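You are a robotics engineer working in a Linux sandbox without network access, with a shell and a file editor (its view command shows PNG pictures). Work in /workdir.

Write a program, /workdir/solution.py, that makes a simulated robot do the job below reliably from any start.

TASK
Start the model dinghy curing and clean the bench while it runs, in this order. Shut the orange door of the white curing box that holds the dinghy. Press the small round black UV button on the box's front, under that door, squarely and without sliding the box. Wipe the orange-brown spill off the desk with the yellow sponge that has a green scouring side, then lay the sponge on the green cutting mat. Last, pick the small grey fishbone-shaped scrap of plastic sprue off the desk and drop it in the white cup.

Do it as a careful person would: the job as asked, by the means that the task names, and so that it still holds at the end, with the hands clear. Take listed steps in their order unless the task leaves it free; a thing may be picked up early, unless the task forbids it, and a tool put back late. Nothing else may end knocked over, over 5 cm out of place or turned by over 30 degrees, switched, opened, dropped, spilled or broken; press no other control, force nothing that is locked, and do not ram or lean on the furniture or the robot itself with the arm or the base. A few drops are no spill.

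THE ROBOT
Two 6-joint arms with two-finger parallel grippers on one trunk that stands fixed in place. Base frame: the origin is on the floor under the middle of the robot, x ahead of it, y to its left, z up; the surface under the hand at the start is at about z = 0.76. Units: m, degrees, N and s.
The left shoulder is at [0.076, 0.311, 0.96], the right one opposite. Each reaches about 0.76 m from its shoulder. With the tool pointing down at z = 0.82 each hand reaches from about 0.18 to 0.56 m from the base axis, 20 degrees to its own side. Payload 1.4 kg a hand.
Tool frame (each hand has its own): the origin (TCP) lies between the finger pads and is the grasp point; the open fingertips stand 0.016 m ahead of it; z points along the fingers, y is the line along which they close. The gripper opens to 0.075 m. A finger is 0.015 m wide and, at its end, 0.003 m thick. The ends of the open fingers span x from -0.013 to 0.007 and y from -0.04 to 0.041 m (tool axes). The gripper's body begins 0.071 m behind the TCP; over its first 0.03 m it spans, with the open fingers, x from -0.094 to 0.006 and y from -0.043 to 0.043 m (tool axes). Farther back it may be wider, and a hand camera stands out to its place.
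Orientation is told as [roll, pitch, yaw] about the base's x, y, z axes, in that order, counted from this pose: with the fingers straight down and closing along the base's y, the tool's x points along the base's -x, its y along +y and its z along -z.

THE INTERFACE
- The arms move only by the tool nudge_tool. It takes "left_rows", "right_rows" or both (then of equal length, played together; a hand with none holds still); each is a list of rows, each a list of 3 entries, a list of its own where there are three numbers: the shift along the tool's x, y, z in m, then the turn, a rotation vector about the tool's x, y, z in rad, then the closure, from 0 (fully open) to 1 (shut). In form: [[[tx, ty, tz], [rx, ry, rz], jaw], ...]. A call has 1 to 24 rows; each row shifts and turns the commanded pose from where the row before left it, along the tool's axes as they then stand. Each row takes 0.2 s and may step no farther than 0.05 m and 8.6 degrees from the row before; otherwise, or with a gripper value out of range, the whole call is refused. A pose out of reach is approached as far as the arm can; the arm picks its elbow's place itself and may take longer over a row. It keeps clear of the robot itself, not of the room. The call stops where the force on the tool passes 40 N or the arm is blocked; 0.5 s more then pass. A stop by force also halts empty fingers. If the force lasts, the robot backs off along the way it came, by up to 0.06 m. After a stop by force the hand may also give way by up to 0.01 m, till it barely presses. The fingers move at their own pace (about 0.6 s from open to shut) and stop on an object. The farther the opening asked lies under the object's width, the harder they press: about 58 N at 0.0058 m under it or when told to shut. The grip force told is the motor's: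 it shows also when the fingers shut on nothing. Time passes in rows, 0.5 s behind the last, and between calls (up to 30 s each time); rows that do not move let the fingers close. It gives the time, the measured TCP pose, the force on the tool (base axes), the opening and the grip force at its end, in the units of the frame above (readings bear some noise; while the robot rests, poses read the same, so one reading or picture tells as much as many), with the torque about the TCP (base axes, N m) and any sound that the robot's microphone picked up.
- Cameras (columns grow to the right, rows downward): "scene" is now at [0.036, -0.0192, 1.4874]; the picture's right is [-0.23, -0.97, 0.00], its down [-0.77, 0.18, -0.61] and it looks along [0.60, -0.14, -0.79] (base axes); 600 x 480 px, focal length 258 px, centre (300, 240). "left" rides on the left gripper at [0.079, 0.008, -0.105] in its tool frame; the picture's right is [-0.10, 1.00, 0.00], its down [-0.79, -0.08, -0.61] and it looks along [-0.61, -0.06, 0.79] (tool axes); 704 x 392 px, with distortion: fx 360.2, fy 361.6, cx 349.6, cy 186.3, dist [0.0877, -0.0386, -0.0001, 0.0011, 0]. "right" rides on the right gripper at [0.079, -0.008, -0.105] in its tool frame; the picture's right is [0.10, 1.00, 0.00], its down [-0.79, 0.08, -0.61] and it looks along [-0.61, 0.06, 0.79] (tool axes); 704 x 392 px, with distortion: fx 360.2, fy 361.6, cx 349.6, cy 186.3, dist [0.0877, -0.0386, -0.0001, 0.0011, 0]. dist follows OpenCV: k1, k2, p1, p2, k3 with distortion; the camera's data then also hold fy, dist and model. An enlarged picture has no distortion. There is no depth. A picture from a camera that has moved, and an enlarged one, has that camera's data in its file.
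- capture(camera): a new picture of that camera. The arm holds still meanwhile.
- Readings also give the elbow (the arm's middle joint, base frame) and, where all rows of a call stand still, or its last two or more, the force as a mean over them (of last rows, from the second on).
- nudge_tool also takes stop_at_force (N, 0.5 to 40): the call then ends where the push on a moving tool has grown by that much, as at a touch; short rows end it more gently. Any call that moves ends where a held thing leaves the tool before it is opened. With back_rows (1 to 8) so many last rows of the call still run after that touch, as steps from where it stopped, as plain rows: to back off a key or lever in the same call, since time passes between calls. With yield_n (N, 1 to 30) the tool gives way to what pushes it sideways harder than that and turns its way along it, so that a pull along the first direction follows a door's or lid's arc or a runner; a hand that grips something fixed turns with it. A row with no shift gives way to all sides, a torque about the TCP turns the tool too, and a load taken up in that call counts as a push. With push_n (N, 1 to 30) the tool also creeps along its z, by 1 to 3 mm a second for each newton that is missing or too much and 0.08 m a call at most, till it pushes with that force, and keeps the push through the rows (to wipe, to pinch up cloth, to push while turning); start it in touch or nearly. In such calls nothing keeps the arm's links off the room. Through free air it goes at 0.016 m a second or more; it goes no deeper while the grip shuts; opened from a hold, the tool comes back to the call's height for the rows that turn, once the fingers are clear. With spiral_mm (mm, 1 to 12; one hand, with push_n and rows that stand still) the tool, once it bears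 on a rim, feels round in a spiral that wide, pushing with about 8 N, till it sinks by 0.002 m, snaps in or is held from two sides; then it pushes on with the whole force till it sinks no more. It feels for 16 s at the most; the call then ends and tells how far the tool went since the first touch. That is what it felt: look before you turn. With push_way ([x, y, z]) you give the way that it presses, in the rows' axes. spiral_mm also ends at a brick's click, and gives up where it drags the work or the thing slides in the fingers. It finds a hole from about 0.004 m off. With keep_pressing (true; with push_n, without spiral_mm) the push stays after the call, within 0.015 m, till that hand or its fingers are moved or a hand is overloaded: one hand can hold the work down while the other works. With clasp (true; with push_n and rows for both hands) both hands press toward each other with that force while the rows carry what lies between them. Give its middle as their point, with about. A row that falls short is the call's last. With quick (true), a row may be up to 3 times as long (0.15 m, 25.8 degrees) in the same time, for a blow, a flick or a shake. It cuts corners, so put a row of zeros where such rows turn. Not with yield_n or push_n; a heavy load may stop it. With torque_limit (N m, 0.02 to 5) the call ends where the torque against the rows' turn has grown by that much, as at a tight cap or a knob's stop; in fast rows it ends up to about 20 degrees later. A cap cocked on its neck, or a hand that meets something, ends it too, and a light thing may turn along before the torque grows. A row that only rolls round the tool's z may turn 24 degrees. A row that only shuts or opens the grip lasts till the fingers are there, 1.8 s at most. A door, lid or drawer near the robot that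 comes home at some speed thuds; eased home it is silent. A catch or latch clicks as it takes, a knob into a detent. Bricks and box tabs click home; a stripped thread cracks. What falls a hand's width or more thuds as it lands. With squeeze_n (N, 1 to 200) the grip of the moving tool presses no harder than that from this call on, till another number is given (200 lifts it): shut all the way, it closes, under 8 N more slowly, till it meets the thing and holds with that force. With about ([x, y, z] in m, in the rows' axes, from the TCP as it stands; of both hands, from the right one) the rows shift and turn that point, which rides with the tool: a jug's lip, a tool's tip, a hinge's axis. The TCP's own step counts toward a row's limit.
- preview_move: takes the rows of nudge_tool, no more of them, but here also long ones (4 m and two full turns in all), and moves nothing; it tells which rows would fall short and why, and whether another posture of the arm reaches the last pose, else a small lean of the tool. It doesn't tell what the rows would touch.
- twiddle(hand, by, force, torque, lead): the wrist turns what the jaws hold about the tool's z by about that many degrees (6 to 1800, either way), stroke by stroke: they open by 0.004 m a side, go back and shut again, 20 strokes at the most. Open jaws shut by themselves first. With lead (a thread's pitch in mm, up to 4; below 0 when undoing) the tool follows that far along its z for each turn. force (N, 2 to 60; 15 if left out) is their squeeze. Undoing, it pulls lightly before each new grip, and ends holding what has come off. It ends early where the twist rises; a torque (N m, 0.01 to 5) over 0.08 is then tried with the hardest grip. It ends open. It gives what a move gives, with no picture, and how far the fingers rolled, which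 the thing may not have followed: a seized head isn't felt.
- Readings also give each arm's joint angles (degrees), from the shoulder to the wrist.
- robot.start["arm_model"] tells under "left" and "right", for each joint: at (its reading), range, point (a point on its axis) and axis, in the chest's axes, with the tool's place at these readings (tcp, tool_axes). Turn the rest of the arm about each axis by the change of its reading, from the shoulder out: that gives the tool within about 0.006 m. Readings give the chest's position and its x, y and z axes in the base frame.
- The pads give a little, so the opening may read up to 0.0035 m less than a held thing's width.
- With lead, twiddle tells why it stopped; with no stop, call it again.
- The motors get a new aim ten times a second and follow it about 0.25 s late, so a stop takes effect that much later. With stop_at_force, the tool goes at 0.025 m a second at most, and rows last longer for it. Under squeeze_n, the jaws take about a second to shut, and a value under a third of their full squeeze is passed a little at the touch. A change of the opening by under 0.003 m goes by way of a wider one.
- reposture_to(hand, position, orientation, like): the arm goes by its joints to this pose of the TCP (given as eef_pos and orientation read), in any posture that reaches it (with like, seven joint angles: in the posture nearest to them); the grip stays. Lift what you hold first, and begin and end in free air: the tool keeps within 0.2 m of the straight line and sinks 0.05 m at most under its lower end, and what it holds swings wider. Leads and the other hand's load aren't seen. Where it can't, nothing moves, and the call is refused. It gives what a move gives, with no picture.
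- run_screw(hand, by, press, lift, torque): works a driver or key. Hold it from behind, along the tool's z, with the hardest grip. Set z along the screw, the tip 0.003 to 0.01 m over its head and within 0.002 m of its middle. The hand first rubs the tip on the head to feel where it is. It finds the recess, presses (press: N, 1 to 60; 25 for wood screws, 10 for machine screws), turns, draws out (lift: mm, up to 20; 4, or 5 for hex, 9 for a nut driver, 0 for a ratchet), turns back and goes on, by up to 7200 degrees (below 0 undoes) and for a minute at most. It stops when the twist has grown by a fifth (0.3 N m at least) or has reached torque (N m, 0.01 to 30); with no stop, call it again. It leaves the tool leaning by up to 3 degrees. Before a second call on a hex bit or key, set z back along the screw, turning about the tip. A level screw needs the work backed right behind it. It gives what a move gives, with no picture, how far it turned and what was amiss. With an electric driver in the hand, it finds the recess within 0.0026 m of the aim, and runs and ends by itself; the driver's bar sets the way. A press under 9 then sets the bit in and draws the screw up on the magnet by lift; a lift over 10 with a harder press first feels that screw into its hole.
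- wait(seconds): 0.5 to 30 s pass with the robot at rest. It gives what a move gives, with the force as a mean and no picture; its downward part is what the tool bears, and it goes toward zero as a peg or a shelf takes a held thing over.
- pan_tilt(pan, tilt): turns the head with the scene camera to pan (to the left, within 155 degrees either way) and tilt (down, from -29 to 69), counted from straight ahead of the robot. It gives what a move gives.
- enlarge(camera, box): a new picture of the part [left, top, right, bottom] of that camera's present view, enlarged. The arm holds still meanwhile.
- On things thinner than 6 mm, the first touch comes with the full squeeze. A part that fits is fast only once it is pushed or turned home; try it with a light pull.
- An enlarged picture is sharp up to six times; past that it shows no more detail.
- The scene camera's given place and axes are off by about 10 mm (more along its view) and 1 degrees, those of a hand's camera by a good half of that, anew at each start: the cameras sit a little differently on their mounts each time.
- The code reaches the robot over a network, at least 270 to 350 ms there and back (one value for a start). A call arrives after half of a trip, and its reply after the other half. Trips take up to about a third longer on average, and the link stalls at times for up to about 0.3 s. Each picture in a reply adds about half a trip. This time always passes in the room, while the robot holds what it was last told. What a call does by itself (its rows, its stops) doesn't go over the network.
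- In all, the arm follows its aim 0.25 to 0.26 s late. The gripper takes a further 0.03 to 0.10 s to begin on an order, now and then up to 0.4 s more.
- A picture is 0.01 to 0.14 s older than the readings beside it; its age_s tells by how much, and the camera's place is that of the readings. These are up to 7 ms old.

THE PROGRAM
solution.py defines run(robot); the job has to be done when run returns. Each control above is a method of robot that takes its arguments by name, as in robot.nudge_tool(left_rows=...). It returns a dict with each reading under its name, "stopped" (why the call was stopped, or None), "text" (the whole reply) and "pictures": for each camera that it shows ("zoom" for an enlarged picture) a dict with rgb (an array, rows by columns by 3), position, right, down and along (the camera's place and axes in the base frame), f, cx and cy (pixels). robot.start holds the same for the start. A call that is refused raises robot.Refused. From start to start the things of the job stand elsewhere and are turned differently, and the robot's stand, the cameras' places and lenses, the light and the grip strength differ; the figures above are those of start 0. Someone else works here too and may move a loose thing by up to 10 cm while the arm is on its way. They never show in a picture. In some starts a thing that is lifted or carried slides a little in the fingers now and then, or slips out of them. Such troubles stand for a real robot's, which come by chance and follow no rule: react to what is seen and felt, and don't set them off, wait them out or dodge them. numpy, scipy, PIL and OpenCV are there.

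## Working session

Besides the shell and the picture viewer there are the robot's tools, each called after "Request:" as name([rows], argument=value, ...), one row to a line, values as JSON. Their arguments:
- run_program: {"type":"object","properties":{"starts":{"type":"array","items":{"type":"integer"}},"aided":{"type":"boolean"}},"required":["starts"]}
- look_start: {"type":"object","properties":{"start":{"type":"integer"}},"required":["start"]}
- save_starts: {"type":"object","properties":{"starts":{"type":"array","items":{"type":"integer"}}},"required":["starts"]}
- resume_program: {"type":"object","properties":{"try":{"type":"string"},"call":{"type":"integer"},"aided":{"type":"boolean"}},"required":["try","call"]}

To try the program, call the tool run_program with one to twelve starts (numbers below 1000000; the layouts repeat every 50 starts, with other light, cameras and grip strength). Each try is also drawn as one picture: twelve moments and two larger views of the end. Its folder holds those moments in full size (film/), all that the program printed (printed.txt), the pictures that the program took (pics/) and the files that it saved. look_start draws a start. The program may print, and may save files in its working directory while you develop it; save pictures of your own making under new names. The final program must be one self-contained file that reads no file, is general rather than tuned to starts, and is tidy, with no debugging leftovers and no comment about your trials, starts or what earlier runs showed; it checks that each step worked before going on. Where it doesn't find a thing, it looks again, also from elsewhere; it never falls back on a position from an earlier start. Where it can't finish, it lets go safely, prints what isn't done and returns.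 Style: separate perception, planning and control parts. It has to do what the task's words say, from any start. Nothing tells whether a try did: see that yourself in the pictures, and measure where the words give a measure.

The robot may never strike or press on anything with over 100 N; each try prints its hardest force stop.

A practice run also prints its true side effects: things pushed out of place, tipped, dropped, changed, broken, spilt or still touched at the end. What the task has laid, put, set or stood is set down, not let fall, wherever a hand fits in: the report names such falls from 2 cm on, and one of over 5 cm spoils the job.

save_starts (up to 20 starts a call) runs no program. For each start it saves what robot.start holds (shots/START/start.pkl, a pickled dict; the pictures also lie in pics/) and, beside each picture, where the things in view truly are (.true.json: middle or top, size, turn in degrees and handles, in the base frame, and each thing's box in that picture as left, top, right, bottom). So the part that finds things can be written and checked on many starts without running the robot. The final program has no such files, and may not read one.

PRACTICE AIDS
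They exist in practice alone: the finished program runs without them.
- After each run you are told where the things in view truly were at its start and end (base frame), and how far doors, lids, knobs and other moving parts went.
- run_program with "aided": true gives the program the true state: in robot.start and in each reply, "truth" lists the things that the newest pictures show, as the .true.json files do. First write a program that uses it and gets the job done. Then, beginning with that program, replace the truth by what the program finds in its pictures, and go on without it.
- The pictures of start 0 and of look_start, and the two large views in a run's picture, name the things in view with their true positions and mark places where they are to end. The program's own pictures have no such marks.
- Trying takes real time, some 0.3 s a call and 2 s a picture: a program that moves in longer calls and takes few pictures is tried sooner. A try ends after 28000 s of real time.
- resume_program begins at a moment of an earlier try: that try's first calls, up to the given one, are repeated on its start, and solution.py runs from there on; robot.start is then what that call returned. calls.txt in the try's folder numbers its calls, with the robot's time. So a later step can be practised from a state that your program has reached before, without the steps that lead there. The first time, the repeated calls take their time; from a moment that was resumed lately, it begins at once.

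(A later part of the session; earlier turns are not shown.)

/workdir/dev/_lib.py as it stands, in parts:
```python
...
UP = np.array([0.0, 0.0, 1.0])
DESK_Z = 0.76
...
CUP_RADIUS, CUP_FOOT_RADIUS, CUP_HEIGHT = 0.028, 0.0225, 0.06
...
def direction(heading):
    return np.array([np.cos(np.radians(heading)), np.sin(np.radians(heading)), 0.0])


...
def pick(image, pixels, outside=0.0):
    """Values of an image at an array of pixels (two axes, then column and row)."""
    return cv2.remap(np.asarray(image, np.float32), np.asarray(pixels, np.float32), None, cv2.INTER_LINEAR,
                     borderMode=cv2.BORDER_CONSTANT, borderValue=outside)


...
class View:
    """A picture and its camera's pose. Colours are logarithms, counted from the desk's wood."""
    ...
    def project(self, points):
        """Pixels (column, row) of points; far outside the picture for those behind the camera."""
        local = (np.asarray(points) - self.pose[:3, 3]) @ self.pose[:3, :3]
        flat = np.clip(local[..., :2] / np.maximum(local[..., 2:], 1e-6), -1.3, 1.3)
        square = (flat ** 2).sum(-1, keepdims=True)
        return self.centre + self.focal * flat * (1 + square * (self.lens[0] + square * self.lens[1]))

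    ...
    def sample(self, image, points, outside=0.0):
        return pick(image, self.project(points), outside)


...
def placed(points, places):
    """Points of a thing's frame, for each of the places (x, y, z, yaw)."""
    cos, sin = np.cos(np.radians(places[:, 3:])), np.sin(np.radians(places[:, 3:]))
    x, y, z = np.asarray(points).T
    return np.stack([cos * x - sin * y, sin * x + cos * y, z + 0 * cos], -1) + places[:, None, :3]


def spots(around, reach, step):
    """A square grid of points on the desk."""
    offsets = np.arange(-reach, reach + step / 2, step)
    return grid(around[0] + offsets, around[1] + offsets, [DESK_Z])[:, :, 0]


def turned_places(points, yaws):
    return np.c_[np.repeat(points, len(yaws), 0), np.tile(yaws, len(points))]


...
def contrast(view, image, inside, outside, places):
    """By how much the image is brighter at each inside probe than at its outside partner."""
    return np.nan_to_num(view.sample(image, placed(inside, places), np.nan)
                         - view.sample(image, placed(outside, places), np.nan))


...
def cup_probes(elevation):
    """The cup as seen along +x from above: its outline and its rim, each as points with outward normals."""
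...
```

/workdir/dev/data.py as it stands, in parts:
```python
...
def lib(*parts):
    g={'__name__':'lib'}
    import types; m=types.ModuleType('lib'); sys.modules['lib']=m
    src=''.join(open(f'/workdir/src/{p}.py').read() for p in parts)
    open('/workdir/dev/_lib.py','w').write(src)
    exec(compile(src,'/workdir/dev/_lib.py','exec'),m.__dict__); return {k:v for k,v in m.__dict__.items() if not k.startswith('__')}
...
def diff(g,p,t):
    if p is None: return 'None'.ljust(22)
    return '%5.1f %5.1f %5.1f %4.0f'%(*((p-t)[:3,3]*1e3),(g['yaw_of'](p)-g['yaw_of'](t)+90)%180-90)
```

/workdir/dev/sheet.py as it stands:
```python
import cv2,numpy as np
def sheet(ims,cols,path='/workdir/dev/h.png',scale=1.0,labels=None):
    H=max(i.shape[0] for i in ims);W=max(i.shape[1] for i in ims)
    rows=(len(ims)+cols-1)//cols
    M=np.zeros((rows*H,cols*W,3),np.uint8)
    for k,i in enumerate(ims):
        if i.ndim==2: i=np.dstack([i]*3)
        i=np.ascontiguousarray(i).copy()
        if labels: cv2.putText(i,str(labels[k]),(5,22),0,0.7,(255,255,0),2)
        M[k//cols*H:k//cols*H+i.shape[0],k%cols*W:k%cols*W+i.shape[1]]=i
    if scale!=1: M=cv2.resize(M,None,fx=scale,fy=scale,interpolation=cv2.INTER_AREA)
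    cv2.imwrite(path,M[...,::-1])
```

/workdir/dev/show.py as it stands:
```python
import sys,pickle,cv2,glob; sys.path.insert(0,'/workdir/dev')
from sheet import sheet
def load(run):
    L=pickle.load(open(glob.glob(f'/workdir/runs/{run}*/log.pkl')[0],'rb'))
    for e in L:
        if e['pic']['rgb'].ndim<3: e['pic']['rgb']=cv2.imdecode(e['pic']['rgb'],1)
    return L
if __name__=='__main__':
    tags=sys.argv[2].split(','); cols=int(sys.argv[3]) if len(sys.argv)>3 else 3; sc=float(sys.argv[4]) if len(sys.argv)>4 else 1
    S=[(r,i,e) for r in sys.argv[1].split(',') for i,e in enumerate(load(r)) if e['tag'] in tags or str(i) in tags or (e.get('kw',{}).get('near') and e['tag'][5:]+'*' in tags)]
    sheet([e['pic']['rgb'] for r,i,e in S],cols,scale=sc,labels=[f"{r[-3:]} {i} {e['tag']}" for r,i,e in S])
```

Request:
run_program(starts=[101,103,105,108,110,115,121,125,126,129,133,137], aided=true)

```text
start 101: the program ran to its end; ended at 231 s after 106 calls; force stops 0; side effects: sponge was laid on the spill, not wiped over it; picture: runs/019_start101/film.png
truly, at the start (base frame, m): curing box door middle [0.616, 0.254, 0.881], turned to 50.0 degrees (shut 0.0, open 110.0); sponge middle [0.343, 0.03, 0.776]; work mat top [0.5, -0.18, 0.763], turned -90.0 degrees; scrap sprue middle [0.333, 0.267, 0.762], turned -109.0 degrees; mixing cup middle [0.449, 0.031, 0.79], turned -159.0 degrees; work mat middle [0.5, -0.18, 0.761], turned -90.0 degrees
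truly, at the end (base frame, m): curing box door middle [0.616, 0.254, 0.881], turned to 50.0 degrees (shut 0.0, open 110.0); curing box start button middle [0.698, 0.155, 0.787], slid to -0.0 (shut 0.0, open 0.002); sponge middle [0.343, 0.03, 0.776]; work mat top [0.5, -0.18, 0.763], turned -90.0 degrees; scrap sprue middle [0.416, 0.271, 0.762], turned -128.0 degrees; mixing cup middle [0.449, 0.031, 0.79], turned -159.0 degrees; spare rudder middle [0.45, -0.78, 0.762], turned -90.0 degrees
truly, parts that move: curing box door turns from 0 (shut) to 110 (open) degrees: 50 at the start, 50 to 50 on the way, 50 at the end; curing box start button slides from 0 (shut) to 2 (open) mm: -0 at the start, -0 to -0 on the way, -0 at the end; parts scale tare button slides from 0 (shut) to 2 (open) mm: -0 at the start, -0 to -0 on the way, -0 at the end; charger start button slides from 0 (shut) to 2 (open) mm: -0 at the start, -0 to -0 on the way, -0 at the end

start 103: the program ran to its end; ended at 180 s after 86 calls; force stops 0; side effects: sponge was laid on the spill, not wiped over it; picture: runs/019_start103/film.png
truly, at the start (base frame, m): curing box door middle [0.566, 0.204, 0.881], turned to 50.0 degrees (shut 0.0, open 110.0); curing box start button middle [0.648, 0.105, 0.787], slid to -0.0 (shut 0.0, open 0.002); sponge middle [0.292, 0.013, 0.776]; work mat top [0.45, -0.23, 0.763], turned -90.0 degrees; scrap sprue middle [0.452, 0.167, 0.762], turned 33.0 degrees; mixing cup middle [0.511, 0.001, 0.79], turned -101.0 degrees; work mat middle [0.45, -0.23, 0.761], turned -90.0 degrees
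truly, at the end (base frame, m): curing box door middle [0.566, 0.204, 0.881], turned to 50.0 degrees (shut 0.0, open 110.0); curing box start button middle [0.648, 0.105, 0.787], slid to -0.0 (shut 0.0, open 0.002); sponge middle [0.292, 0.013, 0.776]; work mat top [0.45, -0.23, 0.763], turned -90.0 degrees; scrap sprue middle [0.452, 0.167, 0.762], turned 33.0 degrees; mixing cup middle [0.451, -0.032, 0.79], turned -103.0 degrees; work mat middle [0.45, -0.23, 0.761], turned -90.0 degrees; spare rudder middle [0.4, -0.83, 0.762], turned -90.0 degrees
truly, parts that move: curing box door turns from 0 (shut) to 110 (open) degrees: 50 at the start, 50 to 50 on the way, 50 at the end; curing box start button slides from 0 (shut) to 2 (open) mm: -0 at the start, -0 to -0 on the way, -0 at the end; parts scale tare button slides from 0 (shut) to 2 (open) mm: -0 at the start, -0 to -0 on the way, -0 at the end; charger start button slides from 0 (shut) to 2 (open) mm: -0 at the start, -0 to -0 on the way, -0 at the end

start 105: the program ran to its end; ended at 217 s after 102 calls; force stops 0; side effects: sponge was laid on the spill, not wiped over it; picture: runs/019_start105/film.png
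truly, at the start (base frame, m): curing box door middle [0.616, 0.254, 0.881], turned to 50.0 degrees (shut 0.0, open 110.0); curing box start button middle [0.698, 0.155, 0.787], slid to -0.0 (shut 0.0, open 0.002); sponge middle [0.482, 0.068, 0.776]; work mat top [0.5, -0.18, 0.763], turned -90.0 degrees; scrap sprue middle [0.435, 0.275, 0.762], turned -142.0 degrees; mixing cup middle [0.648, 0.001, 0.79], turned 165.0 degrees; work mat middle [0.5, -0.18, 0.761], turned -90.0 degrees
truly, at the end (base frame, m): curing box door middle [0.616, 0.254, 0.881], turned to 50.0 degrees (shut 0.0, open 110.0); curing box start button middle [0.698, 0.155, 0.787], slid to -0.0 (shut 0.0, open 0.002); sponge middle [0.482, 0.068, 0.776]; work mat top [0.5, -0.18, 0.763], turned -90.0 degrees; scrap sprue middle [0.435, 0.275, 0.762], turned -142.0 degrees; mixing cup middle [0.648, 0.001, 0.79], turned 165.0 degrees; spare rudder middle [0.45, -0.78, 0.762], turned -90.0 degrees
truly, parts that move: curing box door turns from 0 (shut) to 110 (open) degrees: 50 at the start, 50 to 50 on the way, 50 at the end; curing box start button slides from 0 (shut) to 2 (open) mm: -0 at the start, -0 to -0 on the way, -0 at the end; parts scale tare button slides from 0 (shut) to 2 (open) mm: -0 at the start, -0 to -0 on the way, -0 at the end; charger start button slides from 0 (shut) to 2 (open) mm: -0 at the start, -0 to -0 on the way, -0 at the end

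start 108: the program ran to its end; ended at 107 s after 55 calls; force stops 0; side effects: sponge was laid on the spill, not wiped over it; picture: runs/019_start108/film.png
truly, at the start (base frame, m): curing box door middle [0.616, 0.254, 0.881], turned to 50.0 degrees (shut 0.0, open 110.0); curing box start button middle [0.698, 0.155, 0.787], slid to -0.0 (shut 0.0, open 0.002); sponge middle [0.427, 0.076, 0.776]; work mat top [0.5, -0.18, 0.763], turned -90.0 degrees; scrap sprue middle [0.387, 0.313, 0.762], turned -105.0 degrees; mixing cup middle [0.617, 0.124, 0.79], turned 96.0 degrees; work mat middle [0.5, -0.18, 0.761], turned -90.0 degrees; sanding block middle [0.73, -0.37, 0.773], turned -5.0 degrees
truly, at the end (base frame, m): curing box door middle [0.616, 0.254, 0.881], turned to 50.0 degrees (shut 0.0, open 110.0); curing box start button middle [0.698, 0.155, 0.787], slid to -0.0 (shut 0.0, open 0.002); sponge middle [0.427, 0.076, 0.776]; work mat top [0.5, -0.18, 0.763], turned -90.0 degrees; scrap sprue middle [0.387, 0.313, 0.762], turned -105.0 degrees; mixing cup middle [0.625, 0.179, 0.79], turned 92.0 degrees; spare rudder middle [0.45, -0.78, 0.762], turned -90.0 degrees
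truly, parts that move: curing box door turns from 0 (shut) to 110 (open) degrees: 50 at the start, 50 to 50 on the way, 50 at the end; curing box start button slides from 0 (shut) to 2 (open) mm: -0 at the start, -0 to -0 on the way, -0 at the end; parts scale tare button slides from 0 (shut) to 2 (open) mm: -0 at the start, -0 to -0 on the way, -0 at the end; charger start button slides from 0 (shut) to 2 (open) mm: -0 at the start, -0 to -0 on the way, -0 at the end

start 110: the program ran to its end; ended at 178 s after 86 calls; force stops 0; side effects: sponge was laid on the spill, not wiped over it; picture: runs/019_start110/film.png
truly, at the start (base frame, m): curing box door middle [0.566, 0.154, 0.881], turned to 50.0 degrees (shut 0.0, open 110.0); curing box start button middle [0.648, 0.055, 0.787], slid to -0.0 (shut 0.0, open 0.002); sponge middle [0.32, -0.076, 0.776]; work mat top [0.45, -0.28, 0.763], turned -90.0 degrees; scrap sprue middle [0.524, 0.194, 0.762], turned -16.0 degrees; mixing cup middle [0.448, -0.001, 0.79], turned 128.0 degrees; work mat middle [0.45, -0.28, 0.761], turned -90.0 degrees
truly, at the end (base frame, m): curing box door middle [0.566, 0.154, 0.881], turned to 50.0 degrees (shut 0.0, open 110.0); curing box start button middle [0.648, 0.055, 0.787], slid to -0.0 (shut 0.0, open 0.002); sponge middle [0.32, -0.076, 0.776]; work mat top [0.45, -0.28, 0.763], turned -90.0 degrees; scrap sprue middle [0.524, 0.194, 0.762], turned -16.0 degrees; mixing cup middle [0.448, -0.001, 0.79], turned 128.0 degrees; work mat middle [0.45, -0.28, 0.761], turned -90.0 degrees
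truly, parts that move: curing box door turns from 0 (shut) to 110 (open) degrees: 50 at the start, 50 to 50 on the way, 50 at the end; curing box start button slides from 0 (shut) to 2 (open) mm: -0 at the start, -0 to -0 on the way, -0 at the end; parts scale tare button slides from 0 (shut) to 2 (open) mm: -0 at the start, -0 to -0 on the way, -0 at the end; charger start button slides from 0 (shut) to 2 (open) mm: -0 at the start, -0 to -0 on the way, -0 at the end

start 115: the program ran to its end; ended at 180 s after 88 calls; force stops 0; side effects: sponge was laid on the spill, not wiped over it; picture: runs/019_start115/film.png
truly, at the start (base frame, m): curing box door middle [0.566, 0.254, 0.881], turned to 50.0 degrees (shut 0.0, open 110.0); curing box start button middle [0.648, 0.155, 0.787], slid to -0.0 (shut 0.0, open 0.002); sponge middle [0.321, 0.019, 0.776]; work mat top [0.45, -0.18, 0.763], turned -90.0 degrees; scrap sprue middle [0.524, 0.278, 0.762], turned 6.0 degrees; mixing cup middle [0.48, 0.091, 0.79], turned -3.0 degrees; work mat middle [0.45, -0.18, 0.761], turned -90.0 degrees; sanding block middle [0.68, -0.37, 0.773], turned -5.0 degrees; charger start button middle [0.734, -0.188, 0.796], slid to -0.0 (shut 0.0, open 0.002); battery charger middle [0.77, -0.14, 0.783], turned -90.0 degrees
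truly, at the end (base frame, m): curing box door middle [0.566, 0.254, 0.881], turned to 50.0 degrees (shut 0.0, open 110.0); curing box start button middle [0.648, 0.155, 0.787], slid to -0.0 (shut 0.0, open 0.002); sponge middle [0.321, 0.019, 0.776]; work mat top [0.45, -0.18, 0.763], turned -90.0 degrees; scrap sprue middle [0.524, 0.278, 0.762], turned 6.0 degrees; mixing cup middle [0.48, 0.091, 0.79], turned -3.0 degrees; spare rudder middle [0.4, -0.78, 0.762], turned -90.0 degrees
truly, parts that move: curing box door turns from 0 (shut) to 110 (open) degrees: 50 at the start, 50 to 50 on the way, 50 at the end; curing box start button slides from 0 (shut) to 2 (open) mm: -0 at the start, -0 to -0 on the way, -0 at the end; charger start button slides from 0 (shut) to 2 (open) mm: -0 at the start, -0 to -0 on the way, -0 at the end; parts scale tare button slides from 0 (shut) to 2 (open) mm: -0 at the start, -0 to -0 on the way, -0 at the end

start 121: the program ran to its end; ended at 189 s after 92 calls; force stops 0; side effects: sponge was laid on the spill, not wiped over it; picture: runs/019_start121/film.png
truly, at the start (base frame, m): curing box door middle [0.616, 0.204, 0.881], turned to 50.0 degrees (shut 0.0, open 110.0); curing box start button middle [0.698, 0.105, 0.787], slid to -0.0 (shut 0.0, open 0.002); sponge middle [0.426, -0.007, 0.776]; work mat top [0.5, -0.23, 0.763], turned -90.0 degrees; scrap sprue middle [0.564, 0.21, 0.762], turned -25.0 degrees; mixing cup middle [0.614, 0.048, 0.79], turned 117.0 degrees; work mat middle [0.5, -0.23, 0.761], turned -90.0 degrees
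truly, at the end (base frame, m): curing box door middle [0.616, 0.204, 0.881], turned to 50.0 degrees (shut 0.0, open 110.0); curing box start button middle [0.698, 0.105, 0.787], slid to -0.0 (shut 0.0, open 0.002); sponge middle [0.426, -0.007, 0.776]; work mat top [0.5, -0.23, 0.763], turned -90.0 degrees; scrap sprue middle [0.564, 0.21, 0.762], turned -25.0 degrees; mixing cup middle [0.614, 0.048, 0.79], turned 117.0 degrees
truly, parts that move: curing box door turns from 0 (shut) to 110 (open) degrees: 50 at the start, 50 to 50 on the way, 50 at the end; curing box start button slides from 0 (shut) to 2 (open) mm: -0 at the start, -0 to -0 on the way, -0 at the end; parts scale tare button slides from 0 (shut) to 2 (open) mm: -0 at the start, -0 to -0 on the way, -0 at the end; charger start button slides from 0 (shut) to 2 (open) mm: -0 at the start, -0 to -0 on the way, -0 at the end

start 125: the program ran to its end; ended at 105 s after 61 calls; force stops 0; side effects: sponge was laid on the spill, not wiped over it; picture: runs/019_start125/film.png
truly, at the start (base frame, m): curing box door middle [0.616, 0.204, 0.881], turned to 50.0 degrees (shut 0.0, open 110.0); sponge middle [0.365, 0.005, 0.776]; work mat top [0.5, -0.23, 0.763], turned -90.0 degrees; scrap sprue middle [0.526, 0.243, 0.762], turned 82.0 degrees; mixing cup middle [0.642, 0.1, 0.79], turned -75.0 degrees; work mat middle [0.5, -0.23, 0.761], turned -90.0 degrees
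truly, at the end (base frame, m): curing box door middle [0.616, 0.204, 0.881], turned to 50.0 degrees (shut 0.0, open 110.0); curing box start button middle [0.698, 0.105, 0.787], slid to -0.0 (shut 0.0, open 0.002); sponge middle [0.365, 0.005, 0.776]; work mat top [0.5, -0.23, 0.763], turned -90.0 degrees; scrap sprue middle [0.526, 0.243, 0.762], turned 82.0 degrees; mixing cup middle [0.642, 0.1, 0.79], turned -75.0 degrees
truly, parts that move: curing box door turns from 0 (shut) to 110 (open) degrees: 50 at the start, 50 to 50 on the way, 50 at the end; curing box start button slides from 0 (shut) to 2 (open) mm: -0 at the start, -0 to -0 on the way, -0 at the end; parts scale tare button slides from 0 (shut) to 2 (open) mm: -0 at the start, -0 to -0 on the way, -0 at the end; charger start button slides from 0 (shut) to 2 (open) mm: -0 at the start, -0 to -0 on the way, -0 at the end

start 126: the program ran to its end; ended at 207 s after 96 calls; force stops 0; side effects: sponge was laid on the spill, not wiped over it; picture: runs/019_start126/film.png
truly, at the start (base frame, m): curing box door middle [0.516, 0.154, 0.881], turned to 50.0 degrees (shut 0.0, open 110.0); curing box start button middle [0.598, 0.055, 0.787], slid to -0.0 (shut 0.0, open 0.002); sponge middle [0.255, -0.05, 0.776]; work mat top [0.4, -0.28, 0.763], turned -90.0 degrees; scrap sprue middle [0.384, 0.167, 0.762], turned 81.0 degrees; mixing cup middle [0.489, 0.042, 0.79], turned 118.0 degrees; work mat middle [0.4, -0.28, 0.761], turned -90.0 degrees
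truly, at the end (base frame, m): curing box door middle [0.516, 0.154, 0.881], turned to 50.0 degrees (shut 0.0, open 110.0); curing box start button middle [0.598, 0.055, 0.787], slid to -0.0 (shut 0.0, open 0.002); sponge middle [0.255, -0.05, 0.776]; work mat top [0.4, -0.28, 0.763], turned -90.0 degrees; scrap sprue middle [0.384, 0.167, 0.762], turned 81.0 degrees; mixing cup middle [0.561, 0.006, 0.79], turned 118.0 degrees; work mat middle [0.4, -0.28, 0.761], turned -90.0 degrees
truly, parts that move: curing box door turns from 0 (shut) to 110 (open) degrees: 50 at the start, 50 to 50 on the way, 50 at the end; curing box start button slides from 0 (shut) to 2 (open) mm: -0 at the start, -0 to -0 on the way, -0 at the end; parts scale tare button slides from 0 (shut) to 2 (open) mm: -0 at the start, -0 to -0 on the way, -0 at the end; charger start button slides from 0 (shut) to 2 (open) mm: -0 at the start, -0 to -0 on the way, -0 at the end

start 129: the program ran to its end; ended at 182 s after 88 calls; force stops 0; side effects: sponge was laid on the spill, not wiped over it; picture: runs/019_start129/film.png
truly, at the start (base frame, m): curing box door middle [0.566, 0.204, 0.881], turned to 50.0 degrees (shut 0.0, open 110.0); curing box start button middle [0.648, 0.105, 0.787], slid to -0.0 (shut 0.0, open 0.002); sponge middle [0.407, -0.009, 0.776]; work mat top [0.45, -0.23, 0.763], turned -90.0 degrees; scrap sprue middle [0.46, 0.168, 0.762], turned 178.0 degrees; mixing cup middle [0.545, -0.008, 0.79], turned -94.0 degrees; work mat middle [0.45, -0.23, 0.761], turned -90.0 degrees
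truly, at the end (base frame, m): curing box door middle [0.566, 0.204, 0.881], turned to 50.0 degrees (shut 0.0, open 110.0); curing box start button middle [0.648, 0.105, 0.787], slid to -0.0 (shut 0.0, open 0.002); sponge middle [0.407, -0.009, 0.776]; work mat top [0.45, -0.23, 0.763], turned -90.0 degrees; scrap sprue middle [0.46, 0.168, 0.762], turned 178.0 degrees; mixing cup middle [0.545, -0.008, 0.79], turned -94.0 degrees; spare rudder middle [0.4, -0.83, 0.762], turned -90.0 degrees; work mat middle [0.45, -0.23, 0.761], turned -90.0 degrees
truly, parts that move: curing box door turns from 0 (shut) to 110 (open) degrees: 50 at the start, 50 to 50 on the way, 50 at the end; curing box start button slides from 0 (shut) to 2 (open) mm: -0 at the start, -0 to -0 on the way, -0 at the end; parts scale tare button slides from 0 (shut) to 2 (open) mm: -0 at the start, -0 to -0 on the way, -0 at the end; charger start button slides from 0 (shut) to 2 (open) mm: -0 at the start, -0 to -0 on the way, -0 at the end

start 133: the program ran to its end; ended at 211 s after 105 calls; force stops 0; side effects: sponge was laid on the spill, not wiped over it; picture: runs/019_start133/film.png
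truly, at the start (base frame, m): curing box door middle [0.616, 0.254, 0.881], turned to 50.0 degrees (shut 0.0, open 110.0); curing box start button middle [0.698, 0.155, 0.787], slid to -0.0 (shut 0.0, open 0.002); sponge middle [0.405, 0.079, 0.776]; work mat top [0.5, -0.18, 0.763], turned -90.0 degrees; scrap sprue middle [0.416, 0.287, 0.762], turned -159.0 degrees; mixing cup middle [0.582, 0.087, 0.79], turned 91.0 degrees; work mat middle [0.5, -0.18, 0.761], turned -90.0 degrees
truly, at the end (base frame, m): curing box door middle [0.616, 0.254, 0.881], turned to 50.0 degrees (shut 0.0, open 110.0); curing box start button middle [0.698, 0.155, 0.787], slid to -0.0 (shut 0.0, open 0.002); sponge middle [0.405, 0.081, 0.776]; work mat top [0.5, -0.18, 0.763], turned -90.0 degrees; scrap sprue middle [0.416, 0.287, 0.762], turned -159.0 degrees; mixing cup middle [0.582, 0.087, 0.79], turned 91.0 degrees; spare rudder middle [0.45, -0.78, 0.762], turned -90.0 degrees
truly, parts that move: curing box door turns from 0 (shut) to 110 (open) degrees: 50 at the start, 50 to 50 on the way, 50 at the end; curing box start button slides from 0 (shut) to 2 (open) mm: -0 at the start, -0 to -0 on the way, -0 at the end; parts scale tare button slides from 0 (shut) to 2 (open) mm: -0 at the start, -0 to -0 on the way, -0 at the end; charger start button slides from 0 (shut) to 2 (open) mm: -0 at the start, -0 to -0 on the way, -0 at the end

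start 137: the program ran to its end; ended at 197 s after 96 calls; force stops 0; side effects: sponge was laid on the spill, not wiped over it; picture: runs/019_start137/film.png
truly, at the start (base frame, m): curing box door middle [0.566, 0.204, 0.881], turned to 50.0 degrees (shut 0.0, open 110.0); sponge middle [0.359, 0.029, 0.776]; work mat top [0.45, -0.23, 0.763], turned -90.0 degrees; scrap sprue middle [0.382, 0.218, 0.762], turned -156.0 degrees; mixing cup middle [0.6, -0.07, 0.79], turned 34.0 degrees; work mat middle [0.45, -0.23, 0.761], turned -90.0 degrees
truly, at the end (base frame, m): curing box door middle [0.566, 0.204, 0.881], turned to 50.0 degrees (shut 0.0, open 110.0); curing box start button middle [0.648, 0.105, 0.787], slid to -0.0 (shut 0.0, open 0.002); sponge middle [0.359, 0.029, 0.776]; work mat top [0.45, -0.23, 0.763], turned -90.0 degrees; scrap sprue middle [0.382, 0.218, 0.762], turned -156.0 degrees; mixing cup middle [0.535, -0.004, 0.79], turned 33.0 degrees; spare rudder middle [0.4, -0.83, 0.762], turned -90.0 degrees; work mat middle [0.45, -0.23, 0.761], turned -90.0 degrees
truly, parts that move: curing box door turns from 0 (shut) to 110 (open) degrees: 50 at the start, 50 to 50 on the way, 50 at the end; curing box start button slides from 0 (shut) to 2 (open) mm: -0 at the start, -0 to -0 on the way, -0 at the end; parts scale tare button slides from 0 (shut) to 2 (open) mm: -0 at the start, -0 to -0 on the way, -0 at the end; charger start button slides from 0 (shut) to 2 (open) mm: -0 at the start, -0 to -0 on the way, -0 at the end
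```

```bash
cd /workdir; cat > dev/r6.py <<'P'
import sys,time; sys.path.insert(0,'/workdir/dev')
from data import *
from show import load
g=lib('a_head','b_percep','c_plan'); globals().update(g)
f=g['best_place']; res=[]
def w(*a,**k):
    r=f(*a,**k); res.append(r); return r
sys.modules['lib'].best_place=w
TN={'cup':'mixing cup','sponge':'sponge','sprue':'scrap sprue'}
def data(name):
    D=[]
    for d in sorted(glob.glob('/workdir/runs/019_*/log.pkl')):
        r=d.split('/')[-2]
        for i,e in enumerate(load(r)):
            if e['tag']=='near' and e['name']==name:
                t=np.array(e['T'][TN[name]]['centre']); e['moved']=np.hypot(*(t[:2]-e['exp'][:2,3]))>0.03
                e['id']=r[-3:]+' %d'%i; e['around']=e['exp'][:3,3]; D.append(e)
    if name=='cup':
        for e in pickle.load(open('/workdir/dev/cups.pkl','rb')):
            e['id']=e['name']; e['around']=np.r_[e['args'][0][:2],DESK_Z]; e['moved']=False; e['tilt']=-1; D.append(e)
    return D
if __name__=='__main__':
  for name in sys.argv[1].split(','):
    out=[]
    for e in data(name):
        v=View(e['pic'],e['pose']); res.append((None,-9)); p=globals()['find_'+name](v,e['around'],0.035,near=True); q,s=res[-1]
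        d=np.zeros(3) if q is None else (q[:3,3]-e['around'])*1e3
        out.append((s,e['id'],e['tilt'],e['moved'],p is not None,d))
    out.sort(key=lambda o:o[0]); print(name,len(out))
    for o in out[:int(sys.argv[2])]: print('  %.3f %s tilt %d moved %d found %d %s'%(*o[:5],o[5].round()))
    d=np.array([o[5] for o in out if o[4] and not o[3]]); print('  std',d.std(0),'mean',d.mean(0),'max',np.abs(d).max(0), 'moved',[round(o[0],2) for o in out if o[3]])
P
python3 dev/r6.py sponge,sprue 8
```

```text
sponge 48
  0.746 133 25 tilt -10 moved 0 found 1 [-4.  8.  3.]
  0.746 126 26 tilt -10 moved 0 found 1 [-8.  3. 12.]
  0.749 126 27 tilt -10 moved 0 found 1 [-7.  3. 11.]
  0.793 108 16 tilt 45 moved 0 found 1 [-5.  2.  6.]
  0.800 108 17 tilt 45 moved 0 found 1 [-5.  3.  6.]
  0.826 115 27 tilt 0 moved 0 found 1 [-4.  3.  6.]
  0.847 133 26 tilt 36 moved 0 found 1 [-4.  5. 14.]
  0.850 101 25 tilt 0 moved 0 found 1 [-0.  8.  1.]
  std [2.4573 3.1806 4.2966] mean [-3.9095  2.3637  4.479 ] max [ 9.3266  7.7187 13.7862] moved []
sprue 23
  0.023 101 33 tilt -8 moved 1 found 0 [-26.   1.  -1.]
  0.028 101 32 tilt 0 moved 1 found 0 [-5.  1. 13.]
  0.079 133 34 tilt -8 moved 0 found 1 [-12.  10.   6.]
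  0.091 126 33 tilt -16 moved 0 found 1 [-5.  5. -0.]
  0.093 126 34 tilt -16 moved 0 found 1 [-5.  4. -0.]
  0.095 126 31 tilt 0 moved 0 found 1 [-7.  3. -1.]
  0.097 126 32 tilt 0 moved 0 found 1 [-7.  5. -1.]
  0.098 137 34 tilt -16 moved 0 found 1 [-5.  3. -5.]
  std [3.8934 2.468  2.902 ] mean [-4.5358  5.437  -0.8806] max [12.3857 10.472   7.3611] moved [np.float32(0.02), np.float32(0.03)]
```

```bash
cd /workdir; cat > dev/r7.py <<'P'
import sys,time; sys.path.insert(0,'/workdir/dev')
from r6 import *
from multiprocessing import Pool
import cv2; cv2.setNumThreads(1)
def near_cup(view, around, reach):
    eye = view.pose[:3, 3]
    sight = around + 0.04 * UP - eye
    (edge, outward), (rim, rim_outward) = cup_probes(np.arctan2(-sight[2], np.hypot(*sight[:2])))
    downward = rim_outward * np.where(rim[:, :1] < 0, 1, -1)
    keep = np.abs(rim[:,0])>0.01
    rim, downward = rim[keep], downward[keep]
    wall = np.array([0.025*direction(a) + z*UP for a in (140, 160, 180, 200, 220) for z in (0.015, 0.03, 0.045)])
    def parts(places):
        places = np.c_[places[:, :3], np.degrees(np.arctan2(places[:, 1] - eye[1], places[:, 0] - eye[0]))]
        steps = [np.hypot(*(w*contrast(view, im, edge - m * outward, edge + m * outward, places) for im,w in ((view.light,1),(view.green,2)))) for m in (0.0007,0.0016)]
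        outline = np.mean([np.minimum(s/0.15,1).mean(1) for s in steps],0)
        lip = np.clip(contrast(view, view.light, rim, rim + 0.002 * downward, places)/0.2,-1,1).mean(1)
        rough = np.minimum(np.abs(contrast(view, view.light, wall+[0,.001,.001], wall-[0,.001,.001], places))/0.15,1).mean(1)
        return outline,lip,rough
    def score(places):
        o,l,r=parts(places); return 0.6*o+0.4*l-0.5*r
    points = spots(around, reach, 0.002).reshape(-1,1,3)+np.arange(-0.012,0.0151,0.003)[:,None]*UP
    pose, value = f(view, score, turned_places(points.reshape(-1,3), [0.0]), 0.001, 0.0, True)
    return pose,value,np.ravel(parts(np.r_[pose[:3,3],0][None]))
D=data('cup')
def one(i):
    e=D[i]; v=View(e['pic'],e['pose']); t0=time.time(); r=near_cup(v,e['around'],0.035); dt=time.time()-t0
    neg=[]
    for a in ((45,135,225,315) if i%2 else (0,90,180,270)):
        q=near_cup(v,e['around']+0.085*direction(a),0.035)
        if np.linalg.norm((q[0]-r[0])[:3,3])>0.012: neg.append(q[1])
    return r,max(neg,default=0),dt
if __name__=='__main__':
    R=Pool(8).map(one,range(len(D)))
    order=np.argsort([r[0][1] for r in R]); print(len(D),'t',np.mean([r[2] for r in R]))
    for i in order[:16]: e=D[i]; r=R[i][0]; print('%.2f %s tilt %d moved %d'%(r[1],e['id'],e['tilt'],e['moved']),((r[0][:3,3]-e['around'])*1e3).round(),r[2].round(2))
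    ok=[i for i in order if not D[i]['moved']]
    d=np.array([(R[i][0][0][:3,3]-D[i]['around'])*1e3 for i in ok]); print(d.mean(0),d.std(0),[(D[i]['id'],x.round(),round(R[i][0][1],2)) for i,x in zip(ok,d) if np.abs(x).max()>15])
    print('pos pct',np.percentile([R[i][0][1] for i in ok],[0,5,25,50]),'neg',np.sort([R[i][1] for i in ok])[-8:].round(2))
    ims=[];lab=[]
    for i in ok[:12]:
        e=D[i]; v=View(e['pic'],e['pose']); p=R[i][0][0]; im=cv2.resize(v.rgb,None,fx=2,fy=2,interpolation=cv2.INTER_CUBIC)
        for rad,h in ((CUP_RADIUS,CUP_HEIGHT),(CUP_FOOT_RADIUS,0)):
            for a in range(0,360,15): cv2.circle(im,tuple(((v.project(p[:3,3]+rad*direction(a)+h*UP)+.5)*2).astype(int).tolist()),2,(0,0,255),-1)
        c=int(np.clip(v.project(p[:3,3])[0]*2,250,1158)); ims.append(im[:440,c-250:c+250]); lab.append('%s %.2f'%(e['id'],R[i][0][1]))
    sheet(ims,4,scale=0.7,labels=lab)
P
nproc; OMP_NUM_THREADS=1 OPENBLAS_NUM_THREADS=1 python3 dev/r7.py
```

```text
2
193 t 1.0507325743146512
0.25 126 7 tilt 50 moved 1 [36. 27. 11.] [0.61 0.09 0.31]
0.32 103 7 tilt 24 moved 1 [-36. -25.  -6.] [0.49 0.15 0.06]
0.32 013_69 7 tilt -1 moved 0 [25. 14. 15.] [0.5  0.35 0.22]
0.39 108 7 tilt 50 moved 1 [11. -4. -5.] [0.58 0.5  0.31]
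0.40 133 15 tilt 24 moved 0 [-5. 15. 15.] [0.72 0.22 0.24]
0.40 012_68 18 tilt -1 moved 0 [ -1. -19.   5.] [0.39 0.7  0.23]
0.43 018_71 151 tilt -1 moved 0 [37. -6. -4.] [0.58 0.38 0.14]
0.43 121 16 tilt 50 moved 0 [-33. -29.   3.] [0.49 0.75 0.33]
0.43 137 14 tilt 50 moved 0 [32.  4. -3.] [0.6  0.43 0.2 ]
0.43 133 16 tilt 24 moved 0 [-22.  18.  -7.] [0.45 0.43 0.03]
0.43 129 11 tilt 34 moved 0 [29.  6. 10.] [0.65 0.48 0.3 ]
0.43 137 12 tilt 50 moved 0 [-1.  4.  6.] [0.87 0.02 0.19]
0.44 121 12 tilt 50 moved 0 [-39. -32.  -3.] [0.39 0.75 0.19]
0.44 014_69 10 tilt -1 moved 0 [ 16.  19. -15.] [0.55 0.37 0.08]
0.45 012_68 7 tilt -1 moved 0 [-8.  1. 12.] [0.77 0.29 0.26]
0.45 129 8 tilt 55 moved 0 [ 8.  7. -0.] [0.65 0.37 0.17]
[0.3663 4.8281 4.6699] [11.2976  8.1445  6.9252] [('013_69 7', array([25., 14., 15.]), np.float32(0.32)), ('012_68 18', array([ -1., -19.,   5.]), np.float32(0.4)), ('018_71 151', array([37., -6., -4.]), np.float32(0.43)), ('121 16', array([-33., -29.,   3.]), np.float32(0.43)), ('137 14', array([32.,  4., -3.]), np.float32(0.43)), ('133 16', array([-22.,  18.,  -7.]), np.float32(0.43)), ('129 11', array([29.,  6., 10.]), np.float32(0.43)), ('121 12', array([-39., -32.,  -3.]), np.float32(0.44)), ('014_69 10', array([ 16.,  19., -15.]), np.float32(0.44)), ('017_68 9', array([22., 21., 14.]), np.float32(0.45)), ('121 8', array([-34., -29.,   3.]), np.float32(0.46)), ('018_75 72', array([-25.,   4.,  16.]), np.float32(0.47)), ('121 9', array([29., 11.,  3.]), np.float32(0.47)), ('126 14', array([36., 14.,  3.]), np.float32(0.48)), ('126 13', array([ 5., 15.,  6.]), np.float32(0.49)), ('129 10', array([-10.,  -4.,  17.]), np.float32(0.51)), ('018_75 77', array([16., 17., -6.]), np.float32(0.51)), ('018_77 10', array([24., 10., -9.]), np.float32(0.51)), ('137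 16', array([-7.,  3., 17.]), np.float32(0.51)), ('018_70 31', array([-6.,  3., 16.]), np.float32(0.52)), ('018_72 41', array([29., -1., -3.]), np.float32(0.53)), ('018_70 9', array([-11.,   6.,  20.]), np.float32(0.53)), ('133 18', array([10., 23., 15.]), np.float32(0.53)), ('133 10', array([ 2., 12., 15.]), np.float32(0.53)), ('103 20', array([ 5.,  9., 15.]), np.float32(0.53)), ('115 15', array([14., -5., 17.]), np.float32(0.55)), ('125 8', array([17.,  5.,  6.]), np.float32(0.55)), ('110 12', array([ 25., -13.,  13.]), np.float32(0.56)), ('110 14', array([ 29., -25.,  14.]), np.float32(0.56)), ('125 14', array([16.,  4.,  7.]), np.float32(0.56)), ('018_71 15', array([14., 17.,  9.]), np.float32(0.56)), ('125 12', array([-11.,  16.,   6.]), np.float32(0.57)), ('018_75 9', array([-16.,  -0.,  11.]), np.float32(0.58)), ('018_70 32', array([-9.,  5., 15.]), np.float32(0.59)), ('101 11', array([ -2.,   6., -21.]), np.float32(0.59)), ('121 18', array([-3.,  2., 16.]), np.float32(0.59)), ('125 10', array([-7., 18.,  3.]), np.float32(0.59)), ('133 8', array([34., 10., -3.]), np.float32(0.6)), ('133 7', array([29.,  6., -0.]), np.float32(0.6)), ('125 7', array([-15.,  13.,  10.]), np.float32(0.61)), ('121 19', array([-1., 16., -6.]), np.float32(0.61)), ('129 20', array([-11.,   2.,  15.]), np.float32(0.61)), ('133 14', array([ 2., 15., 15.]), np.float32(0.62)), ('115 16', array([14., -3., 17.]), np.float32(0.66)), ('125 13', array([17., 27., -3.]), np.float32(0.66)), ('125 9', array([-6., 17., -3.]), np.float32(0.74)), ('129 18', array([36., 31.,  7.]), np.float32(0.75)), ('125 11', array([-6., 17., -3.]), np.float32(0.75)), ('133 17', array([14., 24., 14.]), np.float32(0.8))]
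pos pct [0.3246 0.4378 0.5158 0.5573] neg [0.67 0.67 0.67 0.69 0.72 0.74 0.74 0.74]
```

View /workdir/dev/h.png

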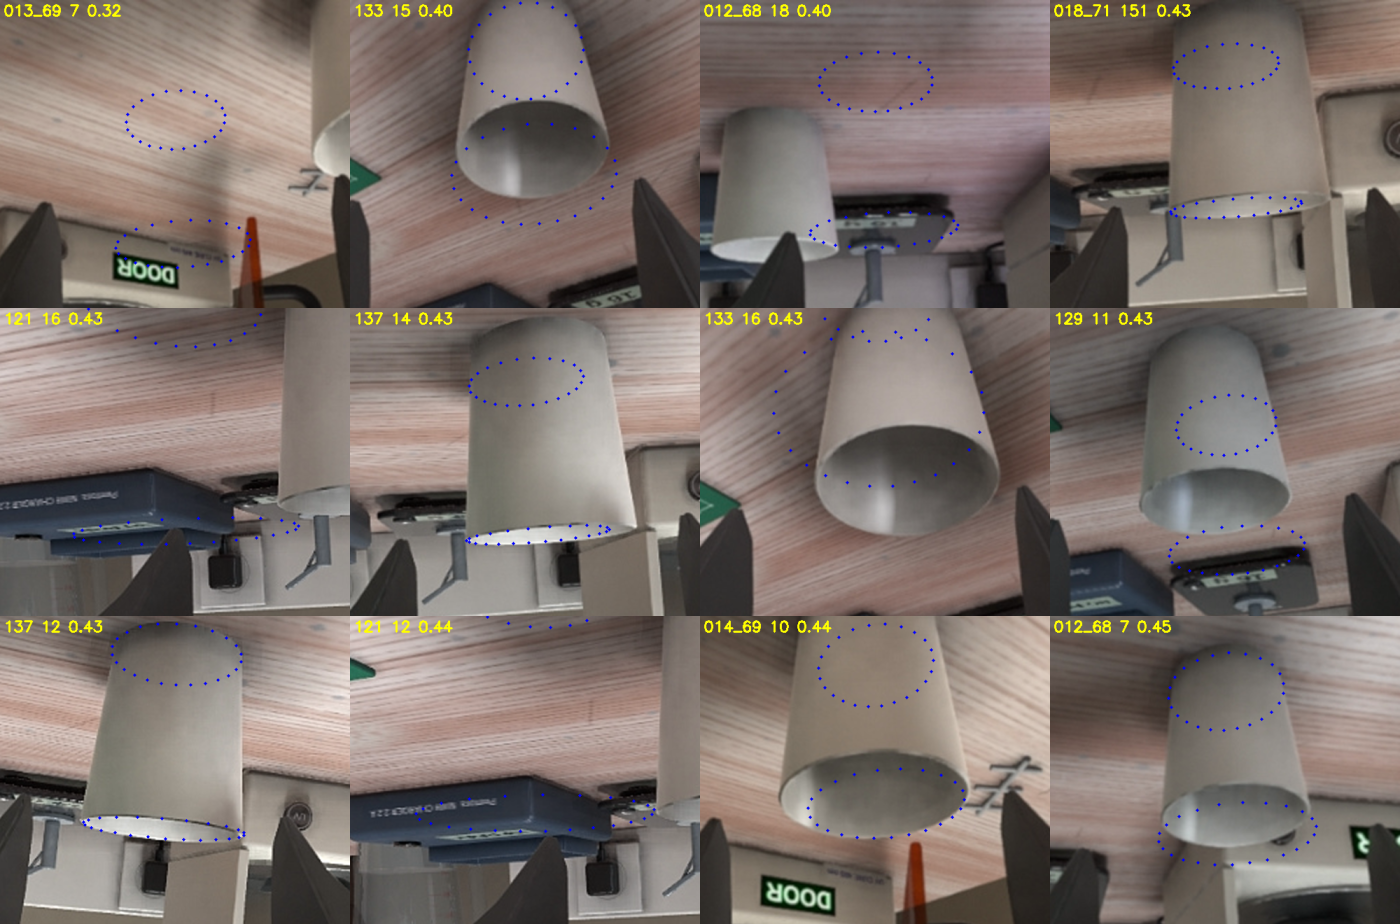

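```bash
cd /workdir; cat > dev/r7.py <<'P'
import sys,time; sys.path.insert(0,'/workdir/dev')
from r6 import *
from multiprocessing import Pool
import cv2; cv2.setNumThreads(1)
EPS,SIG,STEP=[float(a) for a in sys.argv[1:4]]
def edge_field(view):
    slopes = [weight * (cv2.Sobel(image, -1, 1, 0) + 1j * cv2.Sobel(image, -1, 0, 1)) / 8
              for image, weight in ((view.light, 1.0), (view.green, 1.5))]
    squares = sum(s ** 2 for s in slopes); energy = sum(np.abs(s) ** 2 for s in slopes)
    f=np.dstack([squares.real, squares.imag, energy]).astype(np.float32)
    f=cv2.GaussianBlur(f,(0,0),1.0)
    return cv2.GaussianBlur(f/(f[...,2:]+EPS**2),(0,0),SIG)
def lines(elevation):
    def arc(radius,height,first,last): return [radius*direction(a)+height*UP for a in np.linspace(first,last,9)]
    def wall(side): return [(0,side*(CUP_FOOT_RADIUS+p*(CUP_RADIUS-CUP_FOOT_RADIUS)),p*CUP_HEIGHT) for p in np.linspace(0.05,0.95,9)]
    return np.array([wall(1),wall(-1),arc(CUP_RADIUS,CUP_HEIGHT,-80,80),arc(CUP_RADIUS,CUP_HEIGHT,100,260),arc(CUP_FOOT_RADIUS,0,110,250)])
def near_cup(view, around, reach, field):
    eye = view.pose[:3, 3]
    P=lines(0); 
    wall = np.array([0.025*direction(a) + z*UP for a in (135, 165, 195, 225) for z in (0.015, 0.03, 0.045)])
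    def parts(places):
        places = np.c_[places[:, :3], np.degrees(np.arctan2(places[:, 1] - eye[1], places[:, 0] - eye[0]))]
        px=view.project(placed(P.reshape(-1,3),places)).reshape(len(places),5,9,2)
        run=np.diff(px,axis=2)@[1,1j]; run=-(run/np.maximum(np.abs(run),1e-6))**2
        fl=pick(field,((px[:,:,1:]+px[:,:,:-1])/2).reshape(len(places),-1,2)).reshape(len(places),5,8,3)
        seg=(fl[...,0]*run.real+fl[...,1]*run.imag).mean(2)
        rough=view.sample(field[...,2],placed(wall,places)).mean(1)
        return np.c_[seg,rough]
    def score(places):
        p=parts(places); return p[:,:5]@[.22,.22,.2,.22,.14]-0.4*p[:,5]
    points = spots(around, reach, STEP).reshape(-1,1,3)+np.arange(-0.012,0.0181,STEP)[:,None]*UP
    pose, value = f(view, score, turned_places(points.reshape(-1,3), [0.0]), 0.001, 0.0, True)
    return pose,value,np.ravel(parts(np.r_[pose[:3,3],0][None]))
D=data('cup')
for e in D:
    if e['id'] in ('013_69 7','012_68 18'): e['moved']=True
def one(i):
    e=D[i]; v=View(e['pic'],e['pose']); t0=time.time(); F=edge_field(v); r=near_cup(v,e['around'],0.03,F); dt=time.time()-t0
    neg=[]
    for a in (45*(i%4),180+45*(i%4)):
        q=near_cup(v,e['around']+0.075*direction(a),0.03,F)
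        if np.linalg.norm((q[0]-r[0])[:3,3])>0.012: neg.append(q[1])
    return r,max(neg,default=0),dt
if __name__=='__main__':
    R=Pool(2).map(one,range(len(D)))
    order=np.argsort([r[0][1] for r in R]); print(len(D),'t',np.mean([r[2] for r in R]))
    for i in order[:12]: e=D[i]; r=R[i][0]; print('%.2f %s tilt %d moved %d'%(r[1],e['id'],e['tilt'],e['moved']),((r[0][:3,3]-e['around'])*1e3).round(),r[2].round(2))
    ok=[i for i in order if not D[i]['moved']]
    d=np.array([(R[i][0][0][:3,3]-D[i]['around'])*1e3 for i in ok]); print(d.mean(0),d.std(0))
    far=[i for i,x in zip(ok,d) if np.abs(x).max()>17]; print([(D[i]['id'],round(float(R[i][0][1]),2)) for i in far])
    print('pos pct',np.percentile([R[i][0][1] for i in ok],[0,5,25,50]),'neg',np.sort([R[i][1] for i in ok])[[-40,-20,-10,-5,-3,-2,-1]].round(2))
    ims=[];lab=[]
    for i in ok[:8]+[i for i in far if i not in ok[:8]][:7]:
        e=D[i]; v=View(e['pic'],e['pose']); p=R[i][0][0]; im=cv2.resize(v.rgb,None,fx=2,fy=2,interpolation=cv2.INTER_CUBIC)
        for rad,h in ((CUP_RADIUS,CUP_HEIGHT),(CUP_FOOT_RADIUS,0)):
            for a in range(0,360,15): cv2.circle(im,tuple(((v.project(p[:3,3]+rad*direction(a)+h*UP)+.5)*2).astype(int).tolist()),3,(0,0,255),-1)
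        c=int(np.clip(v.project(p[:3,3])[0]*2,250,1158)); ims.append(im[:440,c-250:c+250]); lab.append('%s %.2f'%(e['id'],R[i][0][1]))
    sheet(ims,5,scale=0.55,labels=lab)
P
OMP_NUM_THREADS=1 OPENBLAS_NUM_THREADS=1 python3 dev/r7.py 0.015 1.0 0.003
```

```text
193 t 0.04598362458184593
0.02 012_68 18 tilt -1 moved 1 [ 41. -17. -19.] [-0.48  0.14  0.59  0.64  0.37  0.53]
0.07 013_69 7 tilt -1 moved 1 [-37. -32.  -6.] [ 0.12 -0.09  0.2   0.13  0.    0.  ]
0.17 126 7 tilt 50 moved 1 [  8. -46.   7.] [0.58 0.31 0.65 0.03 0.   0.41]
0.22 103 7 tilt 24 moved 1 [-37. -25. -13.] [ 0.87 -0.16  0.48  0.07  0.    0.11]
0.23 108 7 tilt 50 moved 1 [-14.  34.   4.] [ 0.65 -0.05  0.63  0.69  0.25  0.53]
0.34 137 7 tilt 50 moved 1 [-30.  38.   6.] [ 0.7  -0.05  0.76  0.51  0.    0.16]
0.40 013_66 28 tilt -1 moved 0 [3. 5. 1.] [0.35 0.29 0.8  0.67 0.   0.12]
0.41 101 14 tilt 55 moved 0 [ 38. -12.  13.] [ 0.74  0.2   0.54  0.84 -0.    0.21]
0.47 014_69 48 tilt -1 moved 0 [-1. -1. -1.] [0.59 0.68 0.79 0.94 0.74 0.71]
0.49 121 12 tilt 50 moved 0 [-2. 15. -5.] [0.7  0.78 0.64 0.58 0.   0.23]
0.51 133 9 tilt 43 moved 0 [ 2.  9. 14.] [0.73 0.65 0.64 0.8  0.46 0.41]
0.51 103 15 tilt 24 moved 0 [-0.  2. -1.] [0.67 0.44 0.89 0.9  0.32 0.38]
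[0.0748 5.2787 2.09  ] [4.3957 6.2741 4.8866]
[('101 14', 0.41), ('125 14', 0.53), ('125 8', 0.53), ('125 12', 0.54), ('125 10', 0.55), ('125 7', 0.59), ('125 13', 0.64), ('133 18', 0.65), ('133 13', 0.71)]
pos pct [0.3971 0.5233 0.5845 0.6232] neg [0.39 0.46 0.49 0.52 0.54 0.55 0.64]
```

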